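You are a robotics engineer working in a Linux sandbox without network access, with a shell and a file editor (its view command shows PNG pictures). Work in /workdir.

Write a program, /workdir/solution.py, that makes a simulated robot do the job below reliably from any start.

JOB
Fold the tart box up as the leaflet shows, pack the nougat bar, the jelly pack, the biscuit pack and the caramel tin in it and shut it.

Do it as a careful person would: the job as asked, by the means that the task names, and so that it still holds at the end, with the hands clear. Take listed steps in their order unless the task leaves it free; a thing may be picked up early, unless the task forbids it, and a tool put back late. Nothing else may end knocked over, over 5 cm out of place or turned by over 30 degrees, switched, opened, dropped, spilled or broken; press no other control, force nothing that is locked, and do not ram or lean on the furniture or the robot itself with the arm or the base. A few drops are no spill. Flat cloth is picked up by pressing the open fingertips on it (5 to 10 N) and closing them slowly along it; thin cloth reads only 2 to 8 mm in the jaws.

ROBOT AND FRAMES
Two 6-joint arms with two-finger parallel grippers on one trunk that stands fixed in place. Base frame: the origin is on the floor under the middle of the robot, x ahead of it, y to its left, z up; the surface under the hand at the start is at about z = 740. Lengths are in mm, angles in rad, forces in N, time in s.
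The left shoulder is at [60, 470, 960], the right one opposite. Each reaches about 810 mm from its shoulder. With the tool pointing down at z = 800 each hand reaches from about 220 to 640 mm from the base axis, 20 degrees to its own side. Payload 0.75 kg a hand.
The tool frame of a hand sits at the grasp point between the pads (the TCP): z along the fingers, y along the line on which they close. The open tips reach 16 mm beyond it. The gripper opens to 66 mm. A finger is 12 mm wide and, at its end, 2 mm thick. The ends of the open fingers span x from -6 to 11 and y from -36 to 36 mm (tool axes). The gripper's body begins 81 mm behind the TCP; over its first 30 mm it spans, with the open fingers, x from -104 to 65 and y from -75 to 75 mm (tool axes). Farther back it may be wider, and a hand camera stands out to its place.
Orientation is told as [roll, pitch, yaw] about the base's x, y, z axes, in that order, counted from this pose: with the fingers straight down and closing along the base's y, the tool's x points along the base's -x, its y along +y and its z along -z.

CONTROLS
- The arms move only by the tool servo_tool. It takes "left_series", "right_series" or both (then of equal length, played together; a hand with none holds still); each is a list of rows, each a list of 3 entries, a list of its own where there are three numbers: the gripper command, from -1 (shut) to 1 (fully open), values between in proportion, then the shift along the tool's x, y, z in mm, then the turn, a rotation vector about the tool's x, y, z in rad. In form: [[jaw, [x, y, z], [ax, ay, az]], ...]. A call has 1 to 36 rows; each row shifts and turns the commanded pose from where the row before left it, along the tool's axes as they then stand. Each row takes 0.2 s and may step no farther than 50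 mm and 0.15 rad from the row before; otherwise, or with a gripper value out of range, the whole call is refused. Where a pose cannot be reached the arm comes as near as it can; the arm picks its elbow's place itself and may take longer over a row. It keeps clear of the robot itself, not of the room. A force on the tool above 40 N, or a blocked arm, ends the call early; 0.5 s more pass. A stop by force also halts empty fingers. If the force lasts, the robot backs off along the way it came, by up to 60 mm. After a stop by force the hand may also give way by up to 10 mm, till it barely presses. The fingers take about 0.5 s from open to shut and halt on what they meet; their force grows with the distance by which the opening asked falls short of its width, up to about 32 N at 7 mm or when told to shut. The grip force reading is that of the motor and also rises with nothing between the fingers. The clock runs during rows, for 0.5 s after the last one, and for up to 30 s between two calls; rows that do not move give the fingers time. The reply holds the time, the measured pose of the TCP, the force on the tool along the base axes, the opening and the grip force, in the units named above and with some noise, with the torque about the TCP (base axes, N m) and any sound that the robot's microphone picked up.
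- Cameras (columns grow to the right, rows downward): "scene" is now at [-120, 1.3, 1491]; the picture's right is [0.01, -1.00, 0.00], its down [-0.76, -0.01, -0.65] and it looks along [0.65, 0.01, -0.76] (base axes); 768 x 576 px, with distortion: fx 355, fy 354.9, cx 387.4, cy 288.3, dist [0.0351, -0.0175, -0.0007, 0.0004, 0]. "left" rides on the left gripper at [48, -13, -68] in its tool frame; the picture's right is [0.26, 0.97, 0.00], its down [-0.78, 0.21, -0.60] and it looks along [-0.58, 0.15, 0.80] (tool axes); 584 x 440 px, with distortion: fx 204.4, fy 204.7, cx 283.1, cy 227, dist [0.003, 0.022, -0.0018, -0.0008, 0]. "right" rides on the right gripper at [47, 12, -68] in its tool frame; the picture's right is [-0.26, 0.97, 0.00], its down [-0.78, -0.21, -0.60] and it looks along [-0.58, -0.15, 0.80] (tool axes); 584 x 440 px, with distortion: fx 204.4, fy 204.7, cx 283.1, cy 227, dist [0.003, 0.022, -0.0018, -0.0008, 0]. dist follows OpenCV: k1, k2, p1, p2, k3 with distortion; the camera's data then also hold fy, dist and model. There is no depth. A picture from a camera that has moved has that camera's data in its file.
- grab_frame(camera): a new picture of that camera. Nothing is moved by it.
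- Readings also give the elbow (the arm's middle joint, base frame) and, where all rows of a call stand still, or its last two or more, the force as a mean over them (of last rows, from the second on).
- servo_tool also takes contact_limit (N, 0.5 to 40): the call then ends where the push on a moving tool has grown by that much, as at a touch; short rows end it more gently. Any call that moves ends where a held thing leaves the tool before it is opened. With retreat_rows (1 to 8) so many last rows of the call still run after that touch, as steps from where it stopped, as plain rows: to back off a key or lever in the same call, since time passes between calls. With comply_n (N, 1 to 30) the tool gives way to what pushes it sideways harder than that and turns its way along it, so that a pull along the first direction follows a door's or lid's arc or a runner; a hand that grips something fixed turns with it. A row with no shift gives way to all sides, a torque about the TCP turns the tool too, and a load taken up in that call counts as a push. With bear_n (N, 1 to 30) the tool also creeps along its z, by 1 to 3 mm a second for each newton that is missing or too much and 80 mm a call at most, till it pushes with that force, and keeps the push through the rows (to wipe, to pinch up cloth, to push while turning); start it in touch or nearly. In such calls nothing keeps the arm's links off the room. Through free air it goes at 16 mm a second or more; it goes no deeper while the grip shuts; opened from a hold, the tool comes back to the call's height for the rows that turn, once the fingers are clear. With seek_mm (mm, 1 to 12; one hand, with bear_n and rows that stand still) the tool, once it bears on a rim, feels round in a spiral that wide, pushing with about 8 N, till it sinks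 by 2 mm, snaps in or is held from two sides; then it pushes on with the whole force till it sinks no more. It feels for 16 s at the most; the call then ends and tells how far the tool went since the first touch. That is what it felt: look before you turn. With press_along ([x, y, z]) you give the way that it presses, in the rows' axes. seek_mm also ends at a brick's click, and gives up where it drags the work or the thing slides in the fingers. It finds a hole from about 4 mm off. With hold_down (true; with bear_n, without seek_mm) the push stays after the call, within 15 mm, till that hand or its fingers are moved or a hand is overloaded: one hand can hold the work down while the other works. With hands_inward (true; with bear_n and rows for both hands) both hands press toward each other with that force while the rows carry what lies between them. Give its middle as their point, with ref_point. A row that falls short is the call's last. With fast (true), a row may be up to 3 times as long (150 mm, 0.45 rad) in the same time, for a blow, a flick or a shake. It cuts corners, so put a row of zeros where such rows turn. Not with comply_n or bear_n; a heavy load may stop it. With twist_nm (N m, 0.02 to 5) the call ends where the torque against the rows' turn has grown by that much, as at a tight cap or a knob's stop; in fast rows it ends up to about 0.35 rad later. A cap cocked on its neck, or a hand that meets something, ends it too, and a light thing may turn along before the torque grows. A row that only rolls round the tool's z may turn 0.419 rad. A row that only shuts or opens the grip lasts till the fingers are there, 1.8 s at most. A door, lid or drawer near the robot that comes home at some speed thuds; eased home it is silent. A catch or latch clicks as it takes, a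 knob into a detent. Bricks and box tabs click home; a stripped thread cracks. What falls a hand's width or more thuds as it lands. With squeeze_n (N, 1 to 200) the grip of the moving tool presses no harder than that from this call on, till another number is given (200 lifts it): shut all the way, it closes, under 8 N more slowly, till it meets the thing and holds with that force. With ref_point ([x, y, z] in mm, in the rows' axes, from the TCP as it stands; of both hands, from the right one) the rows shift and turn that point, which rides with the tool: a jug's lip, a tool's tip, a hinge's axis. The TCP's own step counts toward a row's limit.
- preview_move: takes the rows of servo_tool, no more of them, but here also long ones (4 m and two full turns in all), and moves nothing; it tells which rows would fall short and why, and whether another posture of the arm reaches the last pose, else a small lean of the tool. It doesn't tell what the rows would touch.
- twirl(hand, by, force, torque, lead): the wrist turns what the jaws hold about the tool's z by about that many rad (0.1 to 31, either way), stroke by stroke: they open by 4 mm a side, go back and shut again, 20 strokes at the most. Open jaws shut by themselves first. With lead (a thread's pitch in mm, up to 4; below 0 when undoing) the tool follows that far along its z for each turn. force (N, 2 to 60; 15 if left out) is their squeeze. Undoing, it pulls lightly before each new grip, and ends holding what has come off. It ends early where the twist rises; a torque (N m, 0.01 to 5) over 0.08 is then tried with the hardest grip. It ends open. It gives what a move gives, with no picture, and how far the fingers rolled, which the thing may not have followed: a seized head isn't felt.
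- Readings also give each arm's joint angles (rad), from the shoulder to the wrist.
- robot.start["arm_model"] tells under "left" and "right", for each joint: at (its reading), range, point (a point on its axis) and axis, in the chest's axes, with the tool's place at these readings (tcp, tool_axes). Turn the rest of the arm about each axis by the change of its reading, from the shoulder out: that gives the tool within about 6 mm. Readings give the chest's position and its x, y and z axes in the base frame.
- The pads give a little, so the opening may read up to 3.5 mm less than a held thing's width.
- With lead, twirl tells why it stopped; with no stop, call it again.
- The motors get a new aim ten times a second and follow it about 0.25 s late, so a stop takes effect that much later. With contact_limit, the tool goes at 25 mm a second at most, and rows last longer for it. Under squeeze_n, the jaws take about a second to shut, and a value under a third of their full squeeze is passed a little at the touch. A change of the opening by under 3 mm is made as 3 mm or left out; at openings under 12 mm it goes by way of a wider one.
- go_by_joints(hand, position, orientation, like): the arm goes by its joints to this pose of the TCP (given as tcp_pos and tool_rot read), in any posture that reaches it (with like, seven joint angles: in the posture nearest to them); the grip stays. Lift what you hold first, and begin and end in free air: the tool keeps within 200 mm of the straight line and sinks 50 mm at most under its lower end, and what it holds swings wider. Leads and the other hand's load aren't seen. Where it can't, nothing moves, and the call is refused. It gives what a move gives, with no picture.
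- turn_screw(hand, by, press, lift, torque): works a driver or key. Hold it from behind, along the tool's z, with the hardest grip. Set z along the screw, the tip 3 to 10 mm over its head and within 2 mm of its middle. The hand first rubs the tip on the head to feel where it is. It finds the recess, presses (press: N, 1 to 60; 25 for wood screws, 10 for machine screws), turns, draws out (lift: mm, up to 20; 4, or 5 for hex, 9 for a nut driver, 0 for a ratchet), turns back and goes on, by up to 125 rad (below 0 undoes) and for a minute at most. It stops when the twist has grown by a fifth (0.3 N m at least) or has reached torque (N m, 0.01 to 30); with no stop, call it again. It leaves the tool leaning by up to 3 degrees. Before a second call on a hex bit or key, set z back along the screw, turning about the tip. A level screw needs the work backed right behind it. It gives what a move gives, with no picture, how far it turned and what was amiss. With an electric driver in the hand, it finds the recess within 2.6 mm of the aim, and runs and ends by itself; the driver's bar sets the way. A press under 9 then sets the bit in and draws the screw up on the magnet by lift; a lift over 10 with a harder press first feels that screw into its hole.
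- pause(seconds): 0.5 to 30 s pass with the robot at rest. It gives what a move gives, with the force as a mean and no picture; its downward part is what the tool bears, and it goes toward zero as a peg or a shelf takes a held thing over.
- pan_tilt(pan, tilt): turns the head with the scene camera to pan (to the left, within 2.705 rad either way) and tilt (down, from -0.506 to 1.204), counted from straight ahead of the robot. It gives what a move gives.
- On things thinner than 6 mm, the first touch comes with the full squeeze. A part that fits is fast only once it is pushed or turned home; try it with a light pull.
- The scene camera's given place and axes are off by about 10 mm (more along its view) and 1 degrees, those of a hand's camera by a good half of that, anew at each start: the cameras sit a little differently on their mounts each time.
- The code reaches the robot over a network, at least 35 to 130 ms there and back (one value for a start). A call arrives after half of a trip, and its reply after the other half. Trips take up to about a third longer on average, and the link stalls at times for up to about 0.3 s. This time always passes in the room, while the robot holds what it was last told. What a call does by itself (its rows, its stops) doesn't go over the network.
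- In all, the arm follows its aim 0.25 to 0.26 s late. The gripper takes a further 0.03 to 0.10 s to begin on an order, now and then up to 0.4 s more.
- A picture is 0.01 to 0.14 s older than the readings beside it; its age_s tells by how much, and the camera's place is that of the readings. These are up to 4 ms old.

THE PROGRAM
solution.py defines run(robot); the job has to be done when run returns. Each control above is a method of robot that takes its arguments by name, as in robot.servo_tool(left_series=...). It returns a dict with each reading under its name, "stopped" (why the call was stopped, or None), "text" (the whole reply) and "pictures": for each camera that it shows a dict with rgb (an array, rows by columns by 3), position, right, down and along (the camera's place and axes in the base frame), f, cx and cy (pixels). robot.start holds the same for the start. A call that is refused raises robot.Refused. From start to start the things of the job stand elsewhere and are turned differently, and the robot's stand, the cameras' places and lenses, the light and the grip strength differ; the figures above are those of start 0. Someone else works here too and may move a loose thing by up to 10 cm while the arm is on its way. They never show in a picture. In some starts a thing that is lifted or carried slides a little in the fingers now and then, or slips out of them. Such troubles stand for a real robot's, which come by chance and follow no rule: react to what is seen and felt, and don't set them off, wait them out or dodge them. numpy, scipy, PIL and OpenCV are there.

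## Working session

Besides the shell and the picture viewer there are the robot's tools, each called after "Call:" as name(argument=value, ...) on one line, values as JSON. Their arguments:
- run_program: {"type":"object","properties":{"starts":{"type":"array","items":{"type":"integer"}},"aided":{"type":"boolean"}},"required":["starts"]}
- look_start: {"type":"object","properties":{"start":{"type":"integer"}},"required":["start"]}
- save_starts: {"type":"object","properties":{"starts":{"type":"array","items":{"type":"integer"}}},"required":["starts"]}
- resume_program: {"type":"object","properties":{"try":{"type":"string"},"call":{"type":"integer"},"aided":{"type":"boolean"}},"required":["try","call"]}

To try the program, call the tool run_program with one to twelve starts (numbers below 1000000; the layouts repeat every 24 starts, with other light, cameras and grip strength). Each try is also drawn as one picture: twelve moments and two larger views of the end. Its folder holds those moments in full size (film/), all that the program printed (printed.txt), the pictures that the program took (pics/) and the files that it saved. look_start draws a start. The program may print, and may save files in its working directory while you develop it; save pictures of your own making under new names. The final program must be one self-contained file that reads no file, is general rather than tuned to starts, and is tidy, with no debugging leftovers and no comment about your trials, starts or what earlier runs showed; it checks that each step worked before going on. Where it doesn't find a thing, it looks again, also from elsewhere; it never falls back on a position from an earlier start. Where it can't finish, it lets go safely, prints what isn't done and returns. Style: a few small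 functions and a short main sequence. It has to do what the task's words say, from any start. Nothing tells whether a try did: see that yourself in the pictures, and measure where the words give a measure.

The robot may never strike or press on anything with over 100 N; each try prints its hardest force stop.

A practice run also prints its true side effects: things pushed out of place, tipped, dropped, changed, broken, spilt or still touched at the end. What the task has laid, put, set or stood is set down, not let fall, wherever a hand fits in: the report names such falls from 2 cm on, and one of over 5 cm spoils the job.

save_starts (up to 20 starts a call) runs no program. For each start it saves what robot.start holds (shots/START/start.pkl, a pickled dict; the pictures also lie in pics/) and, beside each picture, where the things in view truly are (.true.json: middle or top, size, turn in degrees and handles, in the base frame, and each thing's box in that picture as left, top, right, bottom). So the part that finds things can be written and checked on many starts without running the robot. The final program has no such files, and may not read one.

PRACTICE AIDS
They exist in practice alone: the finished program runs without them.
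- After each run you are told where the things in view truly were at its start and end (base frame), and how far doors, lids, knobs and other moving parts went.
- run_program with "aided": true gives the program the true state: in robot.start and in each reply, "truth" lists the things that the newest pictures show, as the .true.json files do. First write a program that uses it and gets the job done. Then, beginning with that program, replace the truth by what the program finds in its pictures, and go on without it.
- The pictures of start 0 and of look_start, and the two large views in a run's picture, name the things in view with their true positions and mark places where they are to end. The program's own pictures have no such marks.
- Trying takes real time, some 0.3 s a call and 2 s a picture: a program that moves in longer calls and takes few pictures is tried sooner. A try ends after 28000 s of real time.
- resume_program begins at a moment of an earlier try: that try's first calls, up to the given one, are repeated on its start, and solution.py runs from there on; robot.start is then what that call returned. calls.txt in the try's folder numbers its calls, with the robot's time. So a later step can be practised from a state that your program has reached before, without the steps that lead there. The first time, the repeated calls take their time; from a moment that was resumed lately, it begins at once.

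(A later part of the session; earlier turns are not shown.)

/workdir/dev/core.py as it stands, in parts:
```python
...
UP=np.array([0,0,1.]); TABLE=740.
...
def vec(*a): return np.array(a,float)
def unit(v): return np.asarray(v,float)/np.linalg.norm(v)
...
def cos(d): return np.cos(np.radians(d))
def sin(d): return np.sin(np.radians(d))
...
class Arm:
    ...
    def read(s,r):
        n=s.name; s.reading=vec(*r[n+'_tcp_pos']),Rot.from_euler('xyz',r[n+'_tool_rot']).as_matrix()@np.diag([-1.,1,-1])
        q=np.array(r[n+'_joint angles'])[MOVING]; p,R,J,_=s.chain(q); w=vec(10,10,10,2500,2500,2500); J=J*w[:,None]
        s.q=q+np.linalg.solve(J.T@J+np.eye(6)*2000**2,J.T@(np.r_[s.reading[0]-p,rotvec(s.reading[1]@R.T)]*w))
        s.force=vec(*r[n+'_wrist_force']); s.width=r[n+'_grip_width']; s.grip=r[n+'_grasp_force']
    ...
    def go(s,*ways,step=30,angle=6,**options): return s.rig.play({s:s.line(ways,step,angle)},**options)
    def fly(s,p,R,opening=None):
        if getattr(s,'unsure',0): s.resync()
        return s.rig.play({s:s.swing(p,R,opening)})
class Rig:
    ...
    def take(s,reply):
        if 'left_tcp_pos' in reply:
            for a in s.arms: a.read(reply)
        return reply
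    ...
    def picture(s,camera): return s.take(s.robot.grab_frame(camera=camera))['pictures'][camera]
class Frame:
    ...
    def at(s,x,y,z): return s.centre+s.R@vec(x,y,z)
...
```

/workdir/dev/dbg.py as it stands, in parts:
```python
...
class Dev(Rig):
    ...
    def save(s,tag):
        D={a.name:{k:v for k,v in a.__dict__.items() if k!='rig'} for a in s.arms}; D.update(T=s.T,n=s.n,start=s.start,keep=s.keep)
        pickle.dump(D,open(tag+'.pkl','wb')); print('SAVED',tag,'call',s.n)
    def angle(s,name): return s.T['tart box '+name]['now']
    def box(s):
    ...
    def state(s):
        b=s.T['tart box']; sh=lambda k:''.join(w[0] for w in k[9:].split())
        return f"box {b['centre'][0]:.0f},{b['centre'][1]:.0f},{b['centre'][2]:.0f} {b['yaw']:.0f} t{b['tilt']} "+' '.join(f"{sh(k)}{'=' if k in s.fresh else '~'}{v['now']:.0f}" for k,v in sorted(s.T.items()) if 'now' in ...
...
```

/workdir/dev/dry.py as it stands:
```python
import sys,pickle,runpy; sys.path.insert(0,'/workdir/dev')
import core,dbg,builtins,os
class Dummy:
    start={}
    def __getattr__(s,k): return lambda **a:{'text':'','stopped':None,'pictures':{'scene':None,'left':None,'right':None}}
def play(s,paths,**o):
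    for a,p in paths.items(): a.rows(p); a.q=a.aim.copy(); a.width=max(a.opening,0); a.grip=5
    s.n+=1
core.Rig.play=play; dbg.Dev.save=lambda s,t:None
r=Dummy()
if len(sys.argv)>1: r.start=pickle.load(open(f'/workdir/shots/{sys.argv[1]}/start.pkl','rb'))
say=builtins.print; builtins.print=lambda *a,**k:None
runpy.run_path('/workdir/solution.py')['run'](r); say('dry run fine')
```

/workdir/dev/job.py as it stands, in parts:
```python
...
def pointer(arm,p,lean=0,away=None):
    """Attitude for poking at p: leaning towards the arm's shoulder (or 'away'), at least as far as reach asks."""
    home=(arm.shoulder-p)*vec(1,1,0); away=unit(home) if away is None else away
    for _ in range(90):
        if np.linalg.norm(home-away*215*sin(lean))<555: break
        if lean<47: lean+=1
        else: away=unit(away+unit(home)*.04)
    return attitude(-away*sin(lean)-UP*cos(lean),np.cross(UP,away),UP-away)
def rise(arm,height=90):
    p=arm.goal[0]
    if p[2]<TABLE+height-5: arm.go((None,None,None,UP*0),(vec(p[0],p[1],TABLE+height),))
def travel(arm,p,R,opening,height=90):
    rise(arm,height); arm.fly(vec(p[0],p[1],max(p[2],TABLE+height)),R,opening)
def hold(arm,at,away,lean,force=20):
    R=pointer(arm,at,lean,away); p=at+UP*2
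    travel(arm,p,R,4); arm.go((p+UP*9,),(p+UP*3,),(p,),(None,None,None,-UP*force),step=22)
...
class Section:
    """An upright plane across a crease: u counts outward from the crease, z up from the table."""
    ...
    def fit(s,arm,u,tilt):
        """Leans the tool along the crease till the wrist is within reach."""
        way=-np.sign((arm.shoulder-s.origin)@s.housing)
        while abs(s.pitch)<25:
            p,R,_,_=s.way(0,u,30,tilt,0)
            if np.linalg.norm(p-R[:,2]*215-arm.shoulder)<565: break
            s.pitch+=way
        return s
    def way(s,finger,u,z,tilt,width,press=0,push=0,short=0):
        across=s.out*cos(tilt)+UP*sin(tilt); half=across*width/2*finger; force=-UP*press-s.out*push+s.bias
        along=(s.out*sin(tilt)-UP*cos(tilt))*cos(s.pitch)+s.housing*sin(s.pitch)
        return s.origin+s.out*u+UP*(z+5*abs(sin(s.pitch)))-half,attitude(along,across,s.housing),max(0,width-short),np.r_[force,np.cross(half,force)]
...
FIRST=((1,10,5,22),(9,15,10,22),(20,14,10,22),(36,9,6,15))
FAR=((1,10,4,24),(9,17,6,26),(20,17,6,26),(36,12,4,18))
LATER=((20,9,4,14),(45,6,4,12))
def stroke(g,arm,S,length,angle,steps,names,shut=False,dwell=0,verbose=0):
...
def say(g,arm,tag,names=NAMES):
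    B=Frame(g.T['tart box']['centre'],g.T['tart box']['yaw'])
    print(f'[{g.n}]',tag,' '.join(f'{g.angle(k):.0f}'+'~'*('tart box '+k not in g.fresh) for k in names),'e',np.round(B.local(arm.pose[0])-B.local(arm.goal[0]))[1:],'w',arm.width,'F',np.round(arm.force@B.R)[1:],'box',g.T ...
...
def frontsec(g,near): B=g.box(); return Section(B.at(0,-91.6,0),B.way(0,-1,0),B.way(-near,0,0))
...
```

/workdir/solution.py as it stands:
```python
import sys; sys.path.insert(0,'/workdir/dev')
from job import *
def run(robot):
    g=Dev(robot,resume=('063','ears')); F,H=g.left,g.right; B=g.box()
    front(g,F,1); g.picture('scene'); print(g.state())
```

Call:
resume_program(try="063_start21", call=155, aided=true)

```text
start 21: the program ran to its end; ended at 403 s after 23 calls; force stops 0; side effects: tart box is still touched; picture: runs/065_start21/film.png
truly, at the start (base frame, mm): tart box middle [459.0, 6.0, 741.0], turned -170.0 degrees; nougat bar middle [436.0, 375.0, 749.0], turned -77.0 degrees; tart box inside top [459.0, 4.0, 743.0], turned -170.0 degrees; jelly pack middle [598.0, 345.0, 749.0], turned -168.0 degrees; biscuit pack middle [491.0, -494.0, 749.0], turned -168.0 degrees; caramel tin middle [323.0, -387.0, 749.0], turned 152.0 degrees; tart box right back ear middle [368.0, -128.0, 741.0], turned to 0.0 degrees (shut 90.0, open 0.0); tart box right front ear middle [328.0, 102.0, 741.0], turned to -0.0 degrees (shut 90.0, open 0.0); tart box right side middle [348.0, -13.0, 741.0], turned to 0.0 degrees (shut 90.0, open 0.0); tart box wall top middle [434.0, 150.0, 741.0], turned to -0.0 degrees (shut 90.0, open 0.0); tart box inner wall middle [429.0, 178.0, 741.0], turned to 0.0 degrees (shut 90.0, open 0.0); tart box front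 wall middle [439.0, 121.0, 741.0], turned to -0.0 degrees (shut 90.0, open 0.0); tart box right lid wing middle [398.0, -241.0, 741.0], turned to 0.0 degrees (shut 90.0, open 0.0); tart box back wall middle [479.0, -110.0, 741.0], turned to -0.0 degrees (shut 90.0, open 0.0); tart box lid middle [498.0, -220.0, 741.0], turned to 0.0 degrees (shut 90.0, open 0.0); tart box left front ear middle [549.0, 141.0, 741.0], turned to -0.0 degrees (shut 90.0, open 0.0)
truly, at the end (base frame, mm): tart box middle [433.0, 77.0, 741.0], turned -175.0 degrees; nougat bar middle [436.0, 375.0, 749.0], turned -77.0 degrees; tart box inside top [433.0, 75.0, 743.0], turned -175.0 degrees; jelly pack middle [598.0, 345.0, 749.0], turned -168.0 degrees; biscuit pack middle [491.0, -494.0, 749.0], turned -168.0 degrees; caramel tin middle [323.0, -387.0, 749.0], turned 152.0 degrees; tart box inner wall middle [425.0, 179.0, 804.0], turned to 35.3 degrees (shut 90.0, open 0.0); tart box back wall middle [442.0, -40.0, 741.0], turned to 0.0 degrees (shut 90.0, open 0.0); tart box right back ear middle [382.0, -19.0, 767.0], turned to 83.5 degrees (shut 90.0, open 0.0); tart box left back ear middle [497.0, -8.0, 767.0], turned to 86.8 degrees (shut 90.0, open 0.0); tart box wall top middle [423.0, 199.0, 785.0], turned to 54.2 degrees (shut 90.0, open 0.0); tart box front wall middle [424.0, 184.0, 761.0], turned to 50.9 degrees (shut 90.0, open 0.0); tart box left front ear middle [482.0, 170.0, 767.0], turned to 88.0 degrees (shut 90.0, open 0.0); tart box right front ear middle [369.0, 161.0, 767.0], turned to 87.4 degrees (shut 90.0, open 0.0); tart box right side middle [347.0, 70.0, 767.0], turned to 90.1 degrees (shut 90.0, open 0.0); tart box left side middle [519.0, 84.0,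 767.0], turned to 90.9 degrees (shut 90.0, open 0.0)
truly, parts that move: tart box right back ear turns from 90 (shut) to 0 (open) degrees: 0 at the start, 0 to 83.7 on the way, 83.5 at the end; tart box right front ear turns from 90 (shut) to 0 (open) degrees: -0 at the start, -0 to 90.4 on the way, 87.4 at the end; tart box right side turns from 90 (shut) to 0 (open) degrees: 0 at the start, 0 to 90.8 on the way, 90.1 at the end; tart box wall top turns from 90 (shut) to 0 (open) degrees: -0 at the start, -0 to 94.8 on the way, 54.2 at the end; tart box inner wall turns from 90 (shut) to 0 (open) degrees: 0 at the start, 0 to 66.6 on the way, 35.3 at the end; tart box front wall turns from 90 (shut) to 0 (open) degrees: -0 at the start, -0 to 90.5 on the way, 50.9 at the end; tart box right lid wing turns from 90 (shut) to 0 (open) degrees: 0 at the start, 0 to 0.1 on the way, 0.1 at the end; tart box back wall turns from 90 (shut) to 0 (open) degrees: -0 at the start, -0 to -0 on the way, 0 at the end
  !! 155 ['taken']
[157] under 0 0~ 8 92 91 86 84 e [-3. -0.] w 0.0 F [-16.  11.] box [432.0, 66.0, 741.0]
[158] up 57 0~ 22 91 88 88 86 e [-1.  0.] w 0.0 F [-6.  1.] box [433.0, 66.0, 741.0]
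[159] open 63 0~ 19 91 87 88 87 e [2. 0.] w 55.9 F [-0.  5.] box [432.0, 66.0, 741.0]
[160] over (10, 101) 74 0~ 19 91 87 89 88 e [-1. -3.] w 55.9 F [-7.  2.] box [432.0, 66.0, 741.0]
[161] over (-8, 100) 84 0~ 19 91 87 89 89 e [-2. -3.] w 55.9 F [-7.  3.] box [432.0, 66.0, 741.0]
[162] over (-22, 93) 90 0~ 23 91 87 90 90 e [-1. -2.] w 55.9 F [-7.  4.] box [432.0, 66.0, 741.0]
[163] over (-34, 82) 90 0~ 29 91 87 90 90 e [-2. -1.] w 55.6 F [-8.  4.] box [432.0, 66.0, 741.0]
[164] over (-42, 68) 90 0~ 29 91 87 90 90 e [-0. -0.] w 58.5 F [-8.  5.] box [432.0, 66.0, 741.0]
[165] over (-45, 56) 90 0~ 29 91 88 90 90 e [0. 1.] w 58.5 F [-8.  4.] box [432.0, 66.0, 741.0]
[166] over (-43, 45) 90 0~ 29 91 88 90 90 e [2. 3.] w 52.8 F [-6.  4.] box [432.0, 66.0, 741.0]
[167] over (-37, 35) 87 0~ 29 91 89 90 89 e [3. 2.] w 45.0 F [-7.  4.] box [432.0, 66.0, 741.0]
[168] over (-28, 27) 88 0~ 36 91 90 90 90 e [4. 5.] w 33.3 F [-8.  6.] box [432.0, 66.0, 741.0]
  !! 169 ['stopped in row 2 (left hand): the held thing left the tool; the commanded pose is now the measured one']
[170] over (-19, 23) 89 0~ 56 91 90 90 90 e [3. 3.] w 25.5 F [6. 6.] box [433.0, 66.0, 741.0]
[171] over (-12, 22) 89 0~ 63 91 90 90 90 e [5. 3.] w 19.0 F [ 9. 13.] box [433.0, 66.0, 741.0]
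[172] pinch 89 0~ 65 91 90 90 90 e [5. 3.] w 18.7 F [6. 8.] box [433.0, 66.0, 741.0]
[175] down 89 94 67 91 90 90~ 90~ e [4. 7.] w 18.5 F [ 4. 21.] box [433.0, 66.0, 741.0]
SAVED pinched call 175
[177] off 51 54 35 91 90 90~ 90~ e [-2.  0.] w 45.5 F [-1. -5.] box [433.0, 77.0, 741.0]
box 433,77,741 -175 t0 fw=51 iw=35 lbe=87 lfe=88 ls=91 rbe=84 rfe=87 rs=90 wt=54
```

```bash
cd /workdir; ls runs/065_start21/pics runs/065_start21/film | tail -20; rm -f view/a.png; python3 -c "
from PIL import Image
import glob
f=sorted(glob.glob('runs/065_start21/pics/*.png'))
print(f[-6:])
im=[Image.open(x) for x in f if 'left' in x or 'right' in x][-2:]
W=Image.new('RGB',(1168,440))
for i,x in enumerate(im): W.paste(x.rotate(180),(584*i,0))
W.resize((1752,660),Image.LANCZOS).save('view/a.png')"
```

```text
02_369s.png
03_369s.png
04_369s.png
05_389s.png
06_389s.png
07_403s.png
08_403s.png
09_403s.png
10_403s.png
11_403s.png

runs/065_start21/pics:
195_scene.json
195_scene.png
214_left.json
214_left.png
215_right.json
215_right.png
219_scene.json
219_scene.png
['runs/065_start21/pics/195_scene.png', 'runs/065_start21/pics/214_left.png', 'runs/065_start21/pics/215_right.png', 'runs/065_start21/pics/219_scene.png']
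```

View /workdir/view/a.png

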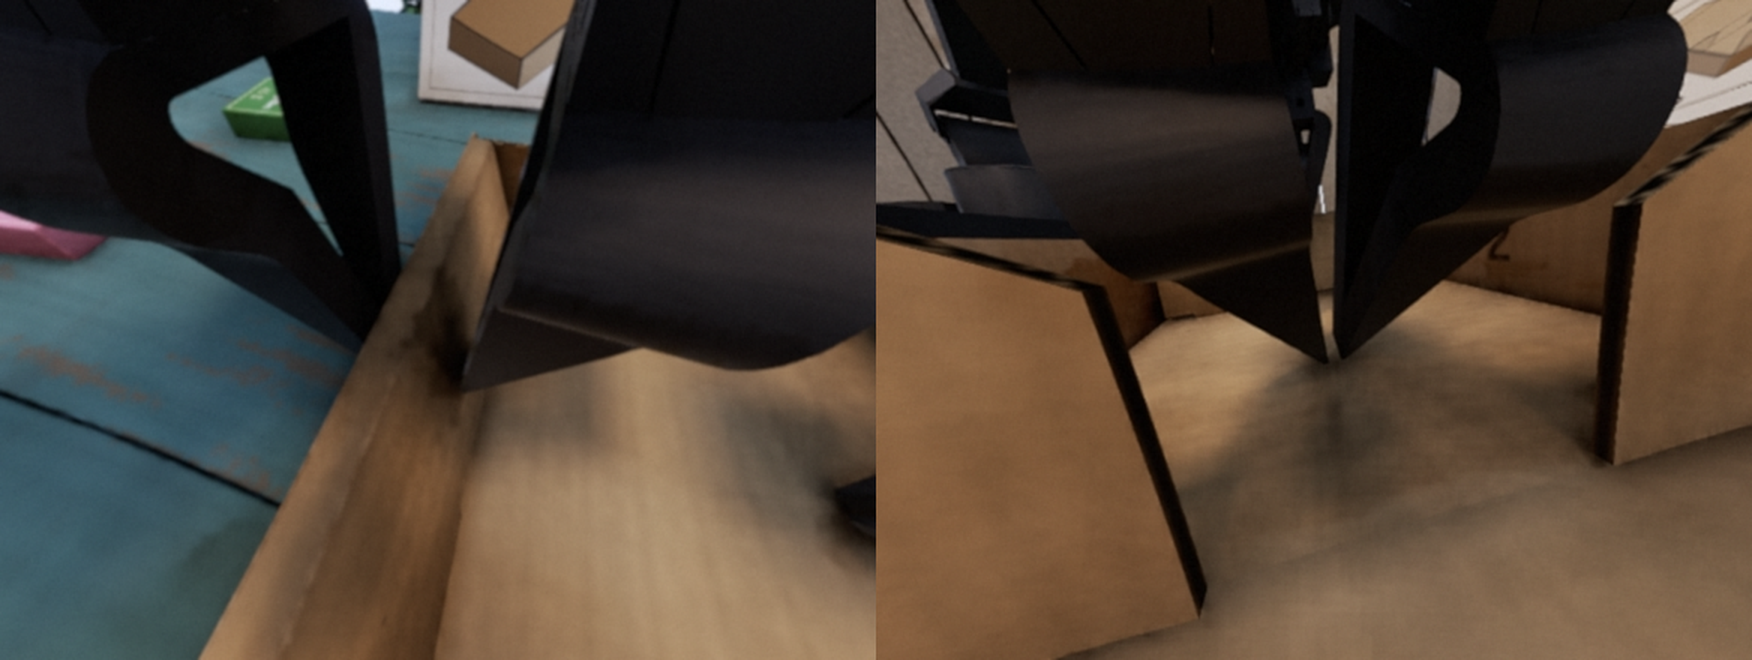

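```bash
cd /workdir; cat >> dev/job.py <<'E'
def front(g,arm,near):
    S=frontsec(g,near)
    p,R,_,_=S.way(1,120,2,-36,0); travel(arm,p,R,0); arm.go((p+UP*10,),(p,),S.way(1,102,2,-36,0),step=15)
    arm.go(*[S.way(-1,98*cos(a)+2,3+98*sin(a),-36+a*.08,0) for a in range(8,73,8)],step=10)
    arm.go(*[S.way(-1,30,95,-30,w) for w in np.linspace(0,58,6)[1:]])
    arm.go(*[S.way(-1,u,z,t,w,2) for u,z,t,w in ((10,102,-30,58),(-8,102,-30,58),(-24,95,-30,58),(-37,83,-30,58),(-46,68,-28,62),(-50,54,-22,64))],step=6,angle=4); say(g,arm,'over')
    for u,z,t,w in ((-48,41,-12,60),(-42,29,-5,51),(-34,20,0,41),(-26,14,0,32),(-18,11,0,23)):
        arm.go(S.way(-1,u,z,t,w,6,-4),step=5,angle=4); say(g,arm,f'over {u,z}')
    arm.go(S.way(-1,-14,10,0,17,3,short=17),(None,),(None,)); say(g,arm,'pinch'); g.picture('left'); g.picture('scene'); print(g.state(),arm.grip)
    for t in (-5,-10,-15):
        arm.go(S.way(-1,-12,10-t*.3,t,15,0,short=15),(None,),(None,)); g.picture('scene'); say(g,arm,f'tilt {t}')
    g.save('pinched'); arm.go(S.way(-1,-25,24,0,45),(None,),(None,)); rise(arm); say(g,arm,'off')
E
python3 dev/dry.py
```

```text
dry run fine
```

Call:
resume_program(try="063_start21", call=155, aided=true)

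```text
start 21: the program ran to its end; ended at 402 s after 22 calls; force stops 0; side effects: tart box is still touched; picture: runs/066_start21/film.png
truly, at the start (base frame, mm): tart box middle [459.0, 6.0, 741.0], turned -170.0 degrees; nougat bar middle [436.0, 375.0, 749.0], turned -77.0 degrees; tart box inside top [459.0, 4.0, 743.0], turned -170.0 degrees; jelly pack middle [598.0, 345.0, 749.0], turned -168.0 degrees; biscuit pack middle [491.0, -494.0, 749.0], turned -168.0 degrees; caramel tin middle [323.0, -387.0, 749.0], turned 152.0 degrees; tart box right back ear middle [368.0, -128.0, 741.0], turned to 0.0 degrees (shut 90.0, open 0.0); tart box right front ear middle [328.0, 102.0, 741.0], turned to -0.0 degrees (shut 90.0, open 0.0); tart box right side middle [348.0, -13.0, 741.0], turned to 0.0 degrees (shut 90.0, open 0.0); tart box wall top middle [434.0, 150.0, 741.0], turned to -0.0 degrees (shut 90.0, open 0.0); tart box inner wall middle [429.0, 178.0, 741.0], turned to 0.0 degrees (shut 90.0, open 0.0); tart box front wall middle [439.0, 121.0, 741.0], turned to -0.0 degrees (shut 90.0, open 0.0); tart box right lid wing middle [398.0, -241.0, 741.0], turned to 0.0 degrees (shut 90.0, open 0.0); tart box back wall middle [479.0, -110.0, 741.0], turned to -0.0 degrees (shut 90.0, open 0.0); tart box lid middle [498.0, -220.0, 741.0], turned to 0.0 degrees (shut 90.0, open 0.0); tart box left front ear middle [549.0, 141.0, 741.0], turned to -0.0 degrees (shut 90.0, open 0.0)
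truly, at the end (base frame, mm): tart box middle [432.0, 67.0, 741.0], turned -175.0 degrees; nougat bar middle [436.0, 375.0, 749.0], turned -77.0 degrees; tart box inside top [432.0, 65.0, 743.0], turned -175.0 degrees; jelly pack middle [598.0, 345.0, 749.0], turned -168.0 degrees; biscuit pack middle [491.0, -494.0, 749.0], turned -168.0 degrees; caramel tin middle [323.0, -387.0, 749.0], turned 152.0 degrees; tart box wall top middle [425.0, 155.0, 793.0], turned to 75.6 degrees (shut 90.0, open 0.0); tart box left back ear middle [497.0, -18.0, 767.0], turned to 87.0 degrees (shut 90.0, open 0.0); tart box right back ear middle [382.0, -29.0, 767.0], turned to 83.7 degrees (shut 90.0, open 0.0); tart box inner wall middle [425.0, 151.0, 769.0], turned to 103.4 degrees (shut 90.0, open 0.0); tart box back wall middle [442.0, -50.0, 742.0], turned to 0.1 degrees (shut 90.0, open 0.0); tart box front wall middle [425.0, 158.0, 767.0], turned to 89.7 degrees (shut 90.0, open 0.0); tart box right side middle [346.0, 60.0, 767.0], turned to 90.0 degrees (shut 90.0, open 0.0); tart box left side middle [518.0, 74.0, 767.0], turned to 90.9 degrees (shut 90.0, open 0.0); tart box right front ear middle [368.0, 150.0, 767.0], turned to 89.6 degrees (shut 90.0, open 0.0); tart box lid middle [451.0, -162.0, 742.0], turned to -0.1 degrees (shut 90.0, open 0.0)
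truly, parts that move: tart box right back ear turns from 90 (shut) to 0 (open) degrees: 0 at the start, 0 to 83.7 on the way, 83.7 at the end; tart box right front ear turns from 90 (shut) to 0 (open) degrees: -0 at the start, -0 to 90.3 on the way, 89.6 at the end; tart box right side turns from 90 (shut) to 0 (open) degrees: 0 at the start, 0 to 90.8 on the way, 90 at the end; tart box wall top turns from 90 (shut) to 0 (open) degrees: -0 at the start, -0 to 75.6 on the way, 75.6 at the end; tart box inner wall turns from 90 (shut) to 0 (open) degrees: 0 at the start, 0 to 108.9 on the way, 103.4 at the end; tart box front wall turns from 90 (shut) to 0 (open) degrees: -0 at the start, -0 to 90.5 on the way, 89.7 at the end; tart box right lid wing turns from 90 (shut) to 0 (open) degrees: 0 at the start, 0 to 0.1 on the way, 0.1 at the end; tart box back wall turns from 90 (shut) to 0 (open) degrees: -0 at the start, -0 to 0.1 on the way, 0.1 at the end
  !! 155 ['taken']
[160] over 90 0~ 30 91 88 90 90 e [0. 0.] w 61.9 F [-8.  4.] box [433.0, 66.0, 741.0]
[161] over (-48, 41) 87 0~ 30 91 89 90 89 e [-5. -5.] w 59.3 F [-4.  4.] box [433.0, 66.0, 741.0]
[162] over (-42, 29) 88 0~ 38 91 90 90 90 e [-5. -4.] w 51.7 F [-5.  5.] box [433.0, 66.0, 741.0]
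[163] over (-34, 20) 89 0~ 54 91 90 90 90 e [-5. -4.] w 41.1 F [-6.  5.] box [433.0, 66.0, 741.0]
[164] over (-26, 14) 89 0~ 62 91 90 90 90 e [-2. -1.] w 32.5 F [8. 6.] box [433.0, 66.0, 741.0]
[165] over (-18, 11) 89 0~ 64 91 90 90 90 e [3. 2.] w 24.2 F [13. -1.] box [432.0, 67.0, 741.0]
[166] pinch 90 0~ 109 91 90 90 90 e [-3.  2.] w 8.3 F [ 1. 15.] box [432.0, 67.0, 741.0]
box 432,67,741 -175 t0 fw=90 iw=108 lbe=87 lfe=90 ls=91 rbe=84 rfe=90 rs=90 wt=72 26.0
[170] tilt -5 90 72 108 91 90 90 90 e [-1.  0.] w 8.8 F [ 7. -4.] box [432.0, 67.0, 741.0]
[172] tilt -10 90 71 108 91 90 90 90 e [-0. -0.] w 10.9 F [ 9. -8.] box [432.0, 67.0, 741.0]
[174] tilt -15 90 70 109 91 90 90 90 e [ 1. -1.] w 15.1 F [12. -8.] box [432.0, 67.0, 741.0]
SAVED pinched call 174
[176] off 90 76 103 91 90 90 90 e [-1.  0.] w 45.2 F [-1. -5.] box [432.0, 67.0, 741.0]
box 432,67,741 -175 t0 fw=90 iw=103 lbe=87 lfe=90 ls=91 rbe=84 rfe=90 rs=90 wt=76
```

```bash
cd /workdir; cat >> dev/job.py <<'E'
def front(g,arm,near):
    S=frontsec(g,near)
    p,R,_,_=S.way(1,120,2,-36,0); travel(arm,p,R,0); arm.go((p+UP*10,),(p,),S.way(1,102,2,-36,0),step=15)
    arm.go(*[S.way(-1,98*cos(a)+2,3+98*sin(a),-36+a*.08,0) for a in range(8,73,8)],step=10)
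    arm.go(*[S.way(-1,30,95,-30,w) for w in np.linspace(0,58,6)[1:]])
    arm.go(*[S.way(-1,u,z,t,w,2) for u,z,t,w in ((10,102,-30,58),(-8,102,-30,58),(-24,95,-30,58),(-37,83,-30,58),(-46,68,-28,62),(-50,54,-22,64))],step=6,angle=4); say(g,arm,'over')
    arm.go(*[S.way(-1,u,z,t,w,6,-4) for u,z,t,w in ((-48,41,-12,60),(-42,29,-5,51),(-34,20,0,41),(-26,14,0,32),(-18,11,0,23))],step=5,angle=4); say(g,arm,'in')
    arm.go(S.way(-1,-14,10,0,17,3,short=17),(None,),(None,)); g.picture('scene'); say(g,arm,'pinch')
    arm.go(S.way(0,-3,12,0,30),(None,),(None,)); g.picture('scene'); say(g,arm,'open')
    arm.go(S.way(0,-3,75,0,30),S.way(0,-5,75,0,0),(None,),S.way(0,-5,60,0,0),S.way(0,-5,55,0,0)); g.picture('scene'); say(g,arm,'above')
    for f in (8,16,24):
        arm.go(S.way(0,-5,54,0,0,f),(None,),(None,)); g.picture('scene'); say(g,arm,f'press {f}')
    rise(arm); g.picture('scene'); say(g,arm,'off'); g.save('front')
E
python3 dev/dry.py
```

```text
dry run fine
```

Call:
resume_program(try="063_start21", call=155, aided=true)

```text
start 21: the program ran to its end; ended at 401 s after 21 calls; force stops 0; side effects: tart box is still touched; picture: runs/067_start21/film.png
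truly, at the start (base frame, mm): tart box middle [459.0, 6.0, 741.0], turned -170.0 degrees; nougat bar middle [436.0, 375.0, 749.0], turned -77.0 degrees; tart box inside top [459.0, 4.0, 743.0], turned -170.0 degrees; jelly pack middle [598.0, 345.0, 749.0], turned -168.0 degrees; biscuit pack middle [491.0, -494.0, 749.0], turned -168.0 degrees; caramel tin middle [323.0, -387.0, 749.0], turned 152.0 degrees; tart box right back ear middle [368.0, -128.0, 741.0], turned to 0.0 degrees (shut 90.0, open 0.0); tart box right front ear middle [328.0, 102.0, 741.0], turned to -0.0 degrees (shut 90.0, open 0.0); tart box right side middle [348.0, -13.0, 741.0], turned to 0.0 degrees (shut 90.0, open 0.0); tart box wall top middle [434.0, 150.0, 741.0], turned to -0.0 degrees (shut 90.0, open 0.0); tart box inner wall middle [429.0, 178.0, 741.0], turned to 0.0 degrees (shut 90.0, open 0.0); tart box front wall middle [439.0, 121.0, 741.0], turned to -0.0 degrees (shut 90.0, open 0.0); tart box right lid wing middle [398.0, -241.0, 741.0], turned to 0.0 degrees (shut 90.0, open 0.0); tart box back wall middle [479.0, -110.0, 741.0], turned to -0.0 degrees (shut 90.0, open 0.0); tart box lid middle [498.0, -220.0, 741.0], turned to 0.0 degrees (shut 90.0, open 0.0); tart box left front ear middle [549.0, 141.0, 741.0], turned to -0.0 degrees (shut 90.0, open 0.0)
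truly, at the end (base frame, mm): tart box middle [432.0, 67.0, 741.0], turned -175.0 degrees; nougat bar middle [436.0, 375.0, 749.0], turned -77.0 degrees; tart box inside top [433.0, 65.0, 743.0], turned -175.0 degrees; jelly pack middle [598.0, 345.0, 749.0], turned -168.0 degrees; biscuit pack middle [491.0, -494.0, 749.0], turned -168.0 degrees; caramel tin middle [323.0, -387.0, 749.0], turned 152.0 degrees; tart box wall top middle [425.0, 155.0, 794.0], turned to 69.6 degrees (shut 90.0, open 0.0); tart box left back ear middle [497.0, -18.0, 767.0], turned to 87.0 degrees (shut 90.0, open 0.0); tart box right back ear middle [382.0, -29.0, 767.0], turned to 83.7 degrees (shut 90.0, open 0.0); tart box inner wall middle [426.0, 151.0, 770.0], turned to 108.4 degrees (shut 90.0, open 0.0); tart box back wall middle [442.0, -50.0, 742.0], turned to 0.1 degrees (shut 90.0, open 0.0); tart box front wall middle [425.0, 158.0, 767.0], turned to 89.8 degrees (shut 90.0, open 0.0); tart box right side middle [346.0, 60.0, 767.0], turned to 90.0 degrees (shut 90.0, open 0.0); tart box left side middle [518.0, 74.0, 767.0], turned to 90.9 degrees (shut 90.0, open 0.0); tart box left front ear middle [482.0, 159.0, 767.0], turned to 89.6 degrees (shut 90.0, open 0.0); tart box right front ear middle [368.0, 150.0, 767.0], turned to 89.6 degrees (shut 90.0, open 0.0)
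truly, parts that move: tart box right back ear turns from 90 (shut) to 0 (open) degrees: 0 at the start, 0 to 83.7 on the way, 83.7 at the end; tart box right front ear turns from 90 (shut) to 0 (open) degrees: -0 at the start, -0 to 90.3 on the way, 89.6 at the end; tart box right side turns from 90 (shut) to 0 (open) degrees: 0 at the start, 0 to 90.8 on the way, 90 at the end; tart box wall top turns from 90 (shut) to 0 (open) degrees: -0 at the start, -0 to 69.8 on the way, 69.6 at the end; tart box inner wall turns from 90 (shut) to 0 (open) degrees: 0 at the start, 0 to 108.6 on the way, 108.4 at the end; tart box front wall turns from 90 (shut) to 0 (open) degrees: -0 at the start, -0 to 90.5 on the way, 89.8 at the end; tart box right lid wing turns from 90 (shut) to 0 (open) degrees: 0 at the start, 0 to 0.1 on the way, 0.1 at the end; tart box back wall turns from 90 (shut) to 0 (open) degrees: -0 at the start, -0 to 0.1 on the way, 0.1 at the end
  !! 155 ['taken']
[160] over 90 0~ 30 91 88 90 90 e [-0.  0.] w 61.9 F [-8.  4.] box [433.0, 66.0, 741.0]
[161] in 89 0~ 63 91 90 90 90 e [3. 3.] w 23.9 F [11. 15.] box [432.0, 67.0, 741.0]
[163] pinch 90 70 103 91 90 90 90 e [1. 3.] w 15.1 F [-2. 18.] box [432.0, 67.0, 741.0]
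[165] open 90 70 109 91 90 90 90 e [1. 1.] w 29.6 F [ 5. -5.] box [432.0, 67.0, 741.0]
[167] above 90 70 108 91 90 90 90 e [-0.  2.] w 0.0 F [1. 9.] box [432.0, 67.0, 741.0]
[169] press 8 90 70 108 91 90 90 90 e [-0.  3.] w 0.0 F [-5. 13.] box [432.0, 67.0, 741.0]
[171] press 16 90 70 108 91 90 90 90 e [-0.  3.] w 0.0 F [-4. 22.] box [432.0, 67.0, 741.0]
[173] press 24 90 70 108 91 90 90 90 e [-0.  3.] w 0.0 F [ 1. 31.] box [432.0, 67.0, 741.0]
[175] off 90 70 108 91 90 90 90 e [1. 1.] w 0.0 F [-2. -5.] box [432.0, 67.0, 741.0]
SAVED front call 175
box 432,67,741 -175 t0 fw=90 iw=108 lbe=87 lfe=90 ls=91 rbe=84 rfe=90 rs=90 wt=70
```

```bash
cd /workdir; python3 - <<'E'
s=open('dev/job.py').read()
s=s.replace("""    arm.go(S.way(-1,-14,10,0,17,3,short=17),(None,),(None,)); g.picture('scene'); say(g,arm,'pinch')
""","""    for k in range(4):
        arm.go(S.way(-1,-14+min(k,1)*4,10,0,17-min(k,1)*7,-2,-8,short=17),(None,),(None,)); say(g,arm,'pinch')
        if arm.width<9.5 and k: break
""")
open('dev/job.py','w').write(s)
E
python3 dev/dry.py
```

```text
dry run fine
```

Call:
resume_program(try="063_start21", call=155, aided=true)

```text
start 21: the program ran to its end; ended at 403 s after 21 calls; force stops 0; side effects: tart box is still touched; picture: runs/068_start21/film.png
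truly, at the start (base frame, mm): tart box middle [459.0, 6.0, 741.0], turned -170.0 degrees; nougat bar middle [436.0, 375.0, 749.0], turned -77.0 degrees; tart box inside top [459.0, 4.0, 743.0], turned -170.0 degrees; jelly pack middle [598.0, 345.0, 749.0], turned -168.0 degrees; biscuit pack middle [491.0, -494.0, 749.0], turned -168.0 degrees; caramel tin middle [323.0, -387.0, 749.0], turned 152.0 degrees; tart box right back ear middle [368.0, -128.0, 741.0], turned to 0.0 degrees (shut 90.0, open 0.0); tart box right front ear middle [328.0, 102.0, 741.0], turned to -0.0 degrees (shut 90.0, open 0.0); tart box right side middle [348.0, -13.0, 741.0], turned to 0.0 degrees (shut 90.0, open 0.0); tart box wall top middle [434.0, 150.0, 741.0], turned to -0.0 degrees (shut 90.0, open 0.0); tart box inner wall middle [429.0, 178.0, 741.0], turned to 0.0 degrees (shut 90.0, open 0.0); tart box front wall middle [439.0, 121.0, 741.0], turned to -0.0 degrees (shut 90.0, open 0.0); tart box right lid wing middle [398.0, -241.0, 741.0], turned to 0.0 degrees (shut 90.0, open 0.0); tart box back wall middle [479.0, -110.0, 741.0], turned to -0.0 degrees (shut 90.0, open 0.0); tart box lid middle [498.0, -220.0, 741.0], turned to 0.0 degrees (shut 90.0, open 0.0); tart box left front ear middle [549.0, 141.0, 741.0], turned to -0.0 degrees (shut 90.0, open 0.0)
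truly, at the end (base frame, mm): tart box middle [432.0, 67.0, 741.0], turned -175.0 degrees; nougat bar middle [436.0, 375.0, 749.0], turned -77.0 degrees; tart box inside top [432.0, 65.0, 743.0], turned -175.0 degrees; jelly pack middle [598.0, 345.0, 749.0], turned -168.0 degrees; biscuit pack middle [491.0, -494.0, 749.0], turned -168.0 degrees; caramel tin middle [323.0, -387.0, 749.0], turned 152.0 degrees; tart box wall top middle [425.0, 155.0, 793.0], turned to 88.8 degrees (shut 90.0, open 0.0); tart box left back ear middle [497.0, -18.0, 767.0], turned to 87.0 degrees (shut 90.0, open 0.0); tart box right back ear middle [382.0, -29.0, 767.0], turned to 83.7 degrees (shut 90.0, open 0.0); tart box inner wall middle [426.0, 151.0, 768.0], turned to 90.4 degrees (shut 90.0, open 0.0); tart box back wall middle [442.0, -50.0, 742.0], turned to 0.1 degrees (shut 90.0, open 0.0); tart box front wall middle [425.0, 158.0, 767.0], turned to 89.4 degrees (shut 90.0, open 0.0); tart box right side middle [346.0, 60.0, 767.0], turned to 90.0 degrees (shut 90.0, open 0.0); tart box left front ear middle [482.0, 160.0, 767.0], turned to 89.6 degrees (shut 90.0, open 0.0); tart box left side middle [518.0, 74.0, 767.0], turned to 90.9 degrees (shut 90.0, open 0.0); tart box right front ear middle [368.0, 150.0, 767.0], turned to 89.6 degrees (shut 90.0, open 0.0)
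truly, parts that move: tart box right back ear turns from 90 (shut) to 0 (open) degrees: 0 at the start, 0 to 83.7 on the way, 83.7 at the end; tart box right front ear turns from 90 (shut) to 0 (open) degrees: -0 at the start, -0 to 90.3 on the way, 89.6 at the end; tart box right side turns from 90 (shut) to 0 (open) degrees: 0 at the start, 0 to 90.8 on the way, 90 at the end; tart box wall top turns from 90 (shut) to 0 (open) degrees: -0 at the start, -0 to 88.8 on the way, 88.8 at the end; tart box inner wall turns from 90 (shut) to 0 (open) degrees: 0 at the start, 0 to 109.2 on the way, 90.4 at the end; tart box front wall turns from 90 (shut) to 0 (open) degrees: -0 at the start, -0 to 90.5 on the way, 89.4 at the end; tart box right lid wing turns from 90 (shut) to 0 (open) degrees: 0 at the start, 0 to 0.1 on the way, 0.1 at the end; tart box back wall turns from 90 (shut) to 0 (open) degrees: -0 at the start, -0 to 0.1 on the way, 0.1 at the end
  !! 155 ['taken']
[160] over 90 0~ 30 91 88 90 90 e [-0.  0.] w 61.9 F [-8.  4.] box [433.0, 66.0, 741.0]
[161] in 89 0~ 63 91 90 90 90 e [3. 3.] w 23.9 F [11. 15.] box [432.0, 67.0, 741.0]
[162] pinch 90 0~ 109 91 90 90 90 e [-3.  3.] w 8.3 F [ 6. 11.] box [432.0, 67.0, 741.0]
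[163] pinch 90 0~ 108 91 90 90 90 e [-2.  2.] w 8.3 F [ 9. 13.] box [432.0, 67.0, 741.0]
[165] open 90 75 104 91 90 90 90 e [-0.  2.] w 30.4 F [ 8. -5.] box [432.0, 67.0, 741.0]
[167] above 90 76 103 91 90 90 90 e [1. 2.] w 0.0 F [1. 4.] box [432.0, 67.0, 741.0]
  !! 168 ['heard: click, click']
[169] press 8 90 81 98 91 90 90 90 e [1. 1.] w 0.0 F [-7.  9.] box [432.0, 67.0, 741.0]
[171] press 16 90 82 97 91 90 90 90 e [1. 1.] w 0.0 F [-2. 16.] box [432.0, 67.0, 741.0]
[173] press 24 89 88 91 91 90 90 90 e [1. 1.] w 0.0 F [-0. 20.] box [432.0, 67.0, 741.0]
[175] off 89 89 90 91 90 90 90 e [0. 0.] w 0.0 F [-1. -5.] box [432.0, 67.0, 741.0]
SAVED front call 175
box 432,67,741 -175 t0 fw=89 iw=90 lbe=87 lfe=90 ls=91 rbe=84 rfe=90 rs=90 wt=89
```

```bash
cd /workdir; grep -n "HALF" -A4 dev/vis.py | head -20; cat >> dev/job.py <<'E'
PANELS={'left side':((-86.5,-55),(-1,0),51.5),'right side':((86.5,-55),(1,0),51.5),'inner wall':((0,-149.5),(0,-1),50.2),
 'lid flap':((0,315.8),(0,1),43.5),'left lid wing':((-82,245),(-1,0),43.5),'right lid wing':((82,245),(1,0),43.5)}
def section(g,arm,name):
    B=g.box(); at,out,L=PANELS[name]; out=B.way(*out,0); along=np.cross(UP,out); o=B.at(*at,0)
    along=along*np.sign(along@(B.way(0,1,0) if name[-4:] in('side','wing') else vec(-1,0,0)))
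    return Section(o,out,along).fit(arm,22,-3),L
def raise_panel(g,arm,name):
    for k in range(6):
        a=g.angle(name)
        if a>55 or k>2 and a<2: break
        S,L=section(g,arm,name); far=unit((S.origin-arm.shoulder)*vec(1,1,0))@S.out>.2
        stroke(g,arm,S,L,a,(FAR if far else FIRST) if a<8 else LATER,[name],a>27)
    print(g.state())
def press_panel(g,arm,name,top,dwell,force=12):
    S,L=section(g,arm,name); r=L-9; a0=min(55,g.angle(name)-18)
    def spot(a): return S.origin+S.out*(r*cos(a)+5*sin(a))+UP*(1.5+r*sin(a)-4*cos(a))
    away=S.housing*np.sign(S.housing@(arm.shoulder-S.origin))
    R=pointer(arm,spot(a0),15,away); travel(arm,spot(a0),R,0); arm.go((spot(a0),))
    arm.go(*[(spot(a),) for a in np.linspace(a0,top-10,9)],step=10); g.picture('scene'); log=[g.angle(name)]
    arm.go((spot(top),None,None,(-S.out*sin(top)+UP*cos(top))*force),(None,),(None,),(None,)); g.picture('scene'); log.append(g.angle(name))
    if dwell: g.take(g.robot.pause(seconds=dwell))
    arm.go((None,None,None,UP*0),*[(spot(a),) for a in np.linspace(top-10,60,6)],step=15); rise(arm); print(f'[{g.n}]',name,log,g.state())
E
cat > solution.py <<'E'
import sys; sys.path.insert(0,'/workdir/dev')
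from job import *
def run(robot):
    g=Dev(robot,resume=('068','front')); F,H=g.left,g.right; B=g.box()
    rise(H,130); H.fly(vec(420,-200,900),pointer(H,vec(420,-200,900)))
    hold(F,B.at(0,55,0),B.way(0,-1,0),35,25); g.picture('scene')
    raise_panel(g,H,'lid flap'); g.save('flap')
    for n in ('right lid wing','left lid wing'): raise_panel(g,H,n)
    g.picture('scene'); g.save('wings')
E
python3 dev/dry.py
```

```text
6:HALF=[(0,-199.7),(27,-199.7),(27,-202.7),(60,-202.7),(60,-199.7),(82,-199.7),(82,-149.5),(86.5,-149.5),(86.5,-147),(125,-147),(136.5,-130),(136.5,-88.2),(138,-88.2),(138,88.2),
7- (136.5,88.2),(136.5,128),(125,146),(86.5,146),(82,146),(100,152),(115,170),(125,195),(125,293),(82,308),(82,315.8),(78,315.8),(66,357.6),(0,357.6)]
8:def outline(half=HALF): return np.array(half[:-1]+[(-x,y) for x,y in half[::-1][:-1]],float)
9-def samples(poly,step=6,minlen=14):
10-    P=[];N=[];I=[]
11-    for i,(a,b) in enumerate(zip(poly,np.roll(poly,-1,0))):
12-        L=np.linalg.norm(b-a)
dry run fine
```

Call:
resume_program(try="068_start21", call=175, aided=true)

```text
start 21: the program crashed; ended at 553 s after 68 calls; force stops 0; side effects: tart box is still touched; tart box lid is still touched; tart box left dust is still touched; picture: runs/069_start21/film.png
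truly, at the start (base frame, mm): tart box middle [459.0, 6.0, 741.0], turned -170.0 degrees; nougat bar middle [436.0, 375.0, 749.0], turned -77.0 degrees; tart box inside top [459.0, 4.0, 743.0], turned -170.0 degrees; jelly pack middle [598.0, 345.0, 749.0], turned -168.0 degrees; biscuit pack middle [491.0, -494.0, 749.0], turned -168.0 degrees; caramel tin middle [323.0, -387.0, 749.0], turned 152.0 degrees; tart box right back ear middle [368.0, -128.0, 741.0], turned to 0.0 degrees (shut 90.0, open 0.0); tart box right front ear middle [328.0, 102.0, 741.0], turned to -0.0 degrees (shut 90.0, open 0.0); tart box right side middle [348.0, -13.0, 741.0], turned to 0.0 degrees (shut 90.0, open 0.0); tart box wall top middle [434.0, 150.0, 741.0], turned to -0.0 degrees (shut 90.0, open 0.0); tart box inner wall middle [429.0, 178.0, 741.0], turned to 0.0 degrees (shut 90.0, open 0.0); tart box front wall middle [439.0, 121.0, 741.0], turned to -0.0 degrees (shut 90.0, open 0.0); tart box right lid wing middle [398.0, -241.0, 741.0], turned to 0.0 degrees (shut 90.0, open 0.0); tart box back wall middle [479.0, -110.0, 741.0], turned to -0.0 degrees (shut 90.0, open 0.0); tart box lid middle [498.0, -220.0, 741.0], turned to 0.0 degrees (shut 90.0, open 0.0); tart box left front ear middle [549.0, 141.0, 741.0], turned to -0.0 degrees (shut 90.0, open 0.0)
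truly, at the end (base frame, mm): tart box middle [434.0, 67.0, 741.0], turned -179.0 degrees; nougat bar middle [436.0, 375.0, 749.0], turned -77.0 degrees; tart box inside top [434.0, 65.0, 743.0], turned -179.0 degrees; jelly pack middle [598.0, 345.0, 749.0], turned -168.0 degrees; biscuit pack middle [491.0, -494.0, 749.0], turned -168.0 degrees; caramel tin middle [323.0, -387.0, 749.0], turned 152.0 degrees; tart box left lid wing middle [534.0, -164.0, 755.0], turned to 41.3 degrees (shut 90.0, open 0.0); tart box back wall middle [436.0, -50.0, 741.0], turned to 0.0 degrees (shut 90.0, open 0.0); tart box left back ear middle [493.0, -22.0, 767.0], turned to 86.9 degrees (shut 90.0, open 0.0); tart box right back ear middle [377.0, -25.0, 767.0], turned to 83.6 degrees (shut 90.0, open 0.0); tart box lid middle [437.0, -162.0, 741.0], turned to -0.0 degrees (shut 90.0, open 0.0); tart box left side middle [520.0, 68.0, 767.0], turned to 90.9 degrees (shut 90.0, open 0.0); tart box right side middle [348.0, 66.0, 767.0], turned to 89.9 degrees (shut 90.0, open 0.0); tart box lid flap middle [438.0, -255.0, 762.0], turned to 73.0 degrees (shut 90.0, open 0.0); tart box inner wall middle [433.0, 152.0, 768.0], turned to 90.5 degrees (shut 90.0, open 0.0); tart box front wall middle [433.0, 159.0, 767.0], turned to 89.4 degrees (shut 90.0, open 0.0)
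truly, parts that move: tart box right back ear turns from 90 (shut) to 0 (open) degrees: 0 at the start, 0 to 83.7 on the way, 83.6 at the end; tart box right front ear turns from 90 (shut) to 0 (open) degrees: -0 at the start, -0 to 90.3 on the way, 89.6 at the end; tart box right side turns from 90 (shut) to 0 (open) degrees: 0 at the start, 0 to 90.8 on the way, 89.9 at the end; tart box wall top turns from 90 (shut) to 0 (open) degrees: -0 at the start, -0 to 88.8 on the way, 88.7 at the end; tart box inner wall turns from 90 (shut) to 0 (open) degrees: 0 at the start, 0 to 109.2 on the way, 90.5 at the end; tart box front wall turns from 90 (shut) to 0 (open) degrees: -0 at the start, -0 to 90.5 on the way, 89.4 at the end; tart box right lid wing turns from 90 (shut) to 0 (open) degrees: 0 at the start, 0 to 136.6 on the way, 73.2 at the end; tart box back wall turns from 90 (shut) to 0 (open) degrees: -0 at the start, -0 to 0.1 on the way, 0 at the end
93] p0 21 w56 g9 d17 | 20:54 w49 g6 d16 b-1 | 45:110 w26 g0 d16 b-1 -> 55
[199] p0 55 w52 g0 d18 | 20:107 w18 g2 d17 b-0 | 45:135 w9 g1 d13 b-0 | shut:135 w2 g33 d8 -> 73
box 433,67,741 -175 t0 fw=89 iw=90 lbe=87 lfe~90 ls=91 lf=73 rbe=84 rfe~90 rs=90 wt~89
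SAVED flap call 199
[209] p0 0 w55 g6 d13 | 1:4 w55 g9 d13 b0 | 9:14 w54 g15 d13 b0 | 20:29 w53 g13 d14 b-0 | 36:49 w49 g7 d12 b-0 -> 20
[214] p0 20 w54 g0 d15 | 20:52 w48 g6 d14 b0 | 45:90 w36 g4 d13 b-0 -> 45
[220] p0 45 w51 g0 d17 | 20:85 w28 g0 d13 b0 | 45:137 w2 g15 d8 b0 | shut:133 w2 g33 d8 -> 73
box 433,68,741 -175 t0 fw=89 iw=90 lbe=87 lfe~90 ls=91 lf=73 rbe=84 rfe~90 rlw=73 rs=90 wt~89
[227] p-20.0 0 w62 g7 d20 | 1:6 w61 g9 d20 b0 | 9:0 w52 g0 d16 b-0 -> 0
[233] p-19.0 0 w61 g6 d19 | 1:6 w61 g8 d19 b0 | 9:16 w56 g12 d16 b0 | 20:3 w44 g0 d13 b0 -> 3
[240] p-16.0 3 w62 g7 d20 | 1:9 w61 g9 d20 b0 | 9:21 w55 g11 d16 b0 | 20:29 w48 g8 d12 b-0 | 36:37 w38 g9 d9 b1 -> 13
Traceback (most recent call last):
  File "solution.py", line 8, in run
    for n in ('right lid wing','left lid wing'): raise_panel(g,H,n)
                                                 ~~~~~~~~~~~^^^^^^^
  File "/workdir/dev/job.py", line 188, in raise_panel
    stroke(g,arm,S,L,a,(FAR if far else FIRST) if a<8 else LATER,[name],a>27)
    ~~~~~~^^^^^^^^^^^^^^^^^^^^^^^^^^^^^^^^^^^^^^^^^^^^^^^^^^^^^^^^^^^^^^^^^^^
  File "/workdir/dev/job.py", line 57, in stroke
    arm.go(*[S.roll(inset,u,span(length,d,u,bite)+slack,press,push,9) for u in np.linspace(t,tilt,4)[1:]],angle=3,step=5,squeeze_n=squeeze); t=tilt
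    ~~~~~~^^^^^^^^^^^^^^^^^^^^^^^^^^^^^^^^^^^^^^^^^^^^^^^^^^^^^^^^^^^^^^^^^^^^^^^^^^^^^^^^^^^^^^^^^^^^^^^^^^^^^^^^^^^^^^^^^^^^^^^^^^^^^^^^^
  File "/workdir/dev/core.py", line 102, in go
    def go(s,*ways,step=30,angle=6,**options): return s.rig.play({s:s.line(ways,step,angle)},**options)
                                                                    ~~~~~~^^^^^^^^^^^^^^^^^
  File "/workdir/dev/core.py", line 76, in line
    if miss>3: raise Failed(f'the {s.name} hand cannot reach {np.round(p+(P-p)*t)} {np.round(q,2)}')
               ^^^^^^^^^^^^^^^^^^^^^^^^^^^^^^^^^^^^^^^^^^^^^^^^^^^^^^^^^^^^^^^^^^^^^^^^^^^^^^^^^^^^^
core.Failed: the right hand cannot reach [ 528. -175.  757.] [ 0.6  0.7  1.8 -1.2  0.2  3. ]
```

```bash
cd /workdir; python3 - <<'E'
s=open('dev/job.py').read()
s=s.replace("along=along*np.sign(along@(B.way(0,1,0) if name[-4:] in('side','wing') else vec(-1,0,0)))","along=along*np.sign(along@(o-arm.shoulder))")
s+='''
def lift_lid(g,arm,top=35):
    B=g.box(); S=Section(B.at(0,91.6,0),B.way(0,1,0),B.way(1,0,0)*np.sign(B.way(1,0,0)[0])); f=g.angle('lid flap')
    def grip(a,w,fl,r=24):
        u,z=224.2*cos(a)+r*cos(a+fl),1.5+224.2*sin(a)+r*sin(a+fl); return S.way(0,u,z,a+fl-90,w)
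    p,R,_,_=grip(0,30,f); travel(arm,p,R,30); arm.go((p,),grip(0,0,f),(None,),(None,))
    for a in np.linspace(0,top,4)[1:]:
        arm.go(*[grip(b,0,f-b*.3) for b in np.linspace(a-top/3,a,4)[1:]],step=12); g.picture('scene'); print(a,g.state(),arm.width)
    g.take(g.robot.pause(seconds=4))
    arm.go(*[grip(b,0,f) for b in np.linspace(top*.8,top*.55,3)],grip(top*.55,40,f),(None,),grip(top*.55,40,f,80)); g.picture('scene'); print(g.state())
'''
open('dev/job.py','w').write(s)
E
cat > solution.py <<'E'
import sys; sys.path.insert(0,'/workdir/dev')
from job import *
def run(robot):
    g=Dev(robot,resume=('069','flap')); F,H=g.left,g.right; B=g.box()
    press_panel(g,H,'lid flap',172,10)
    for n in ('right lid wing','left lid wing'): raise_panel(g,H,n); press_panel(g,H,n,160,10)
    g.picture('scene'); g.save('wings')
    lift_lid(g,H); g.save('lifted')
E
python3 dev/dry.py
```

```text
(no output)
```

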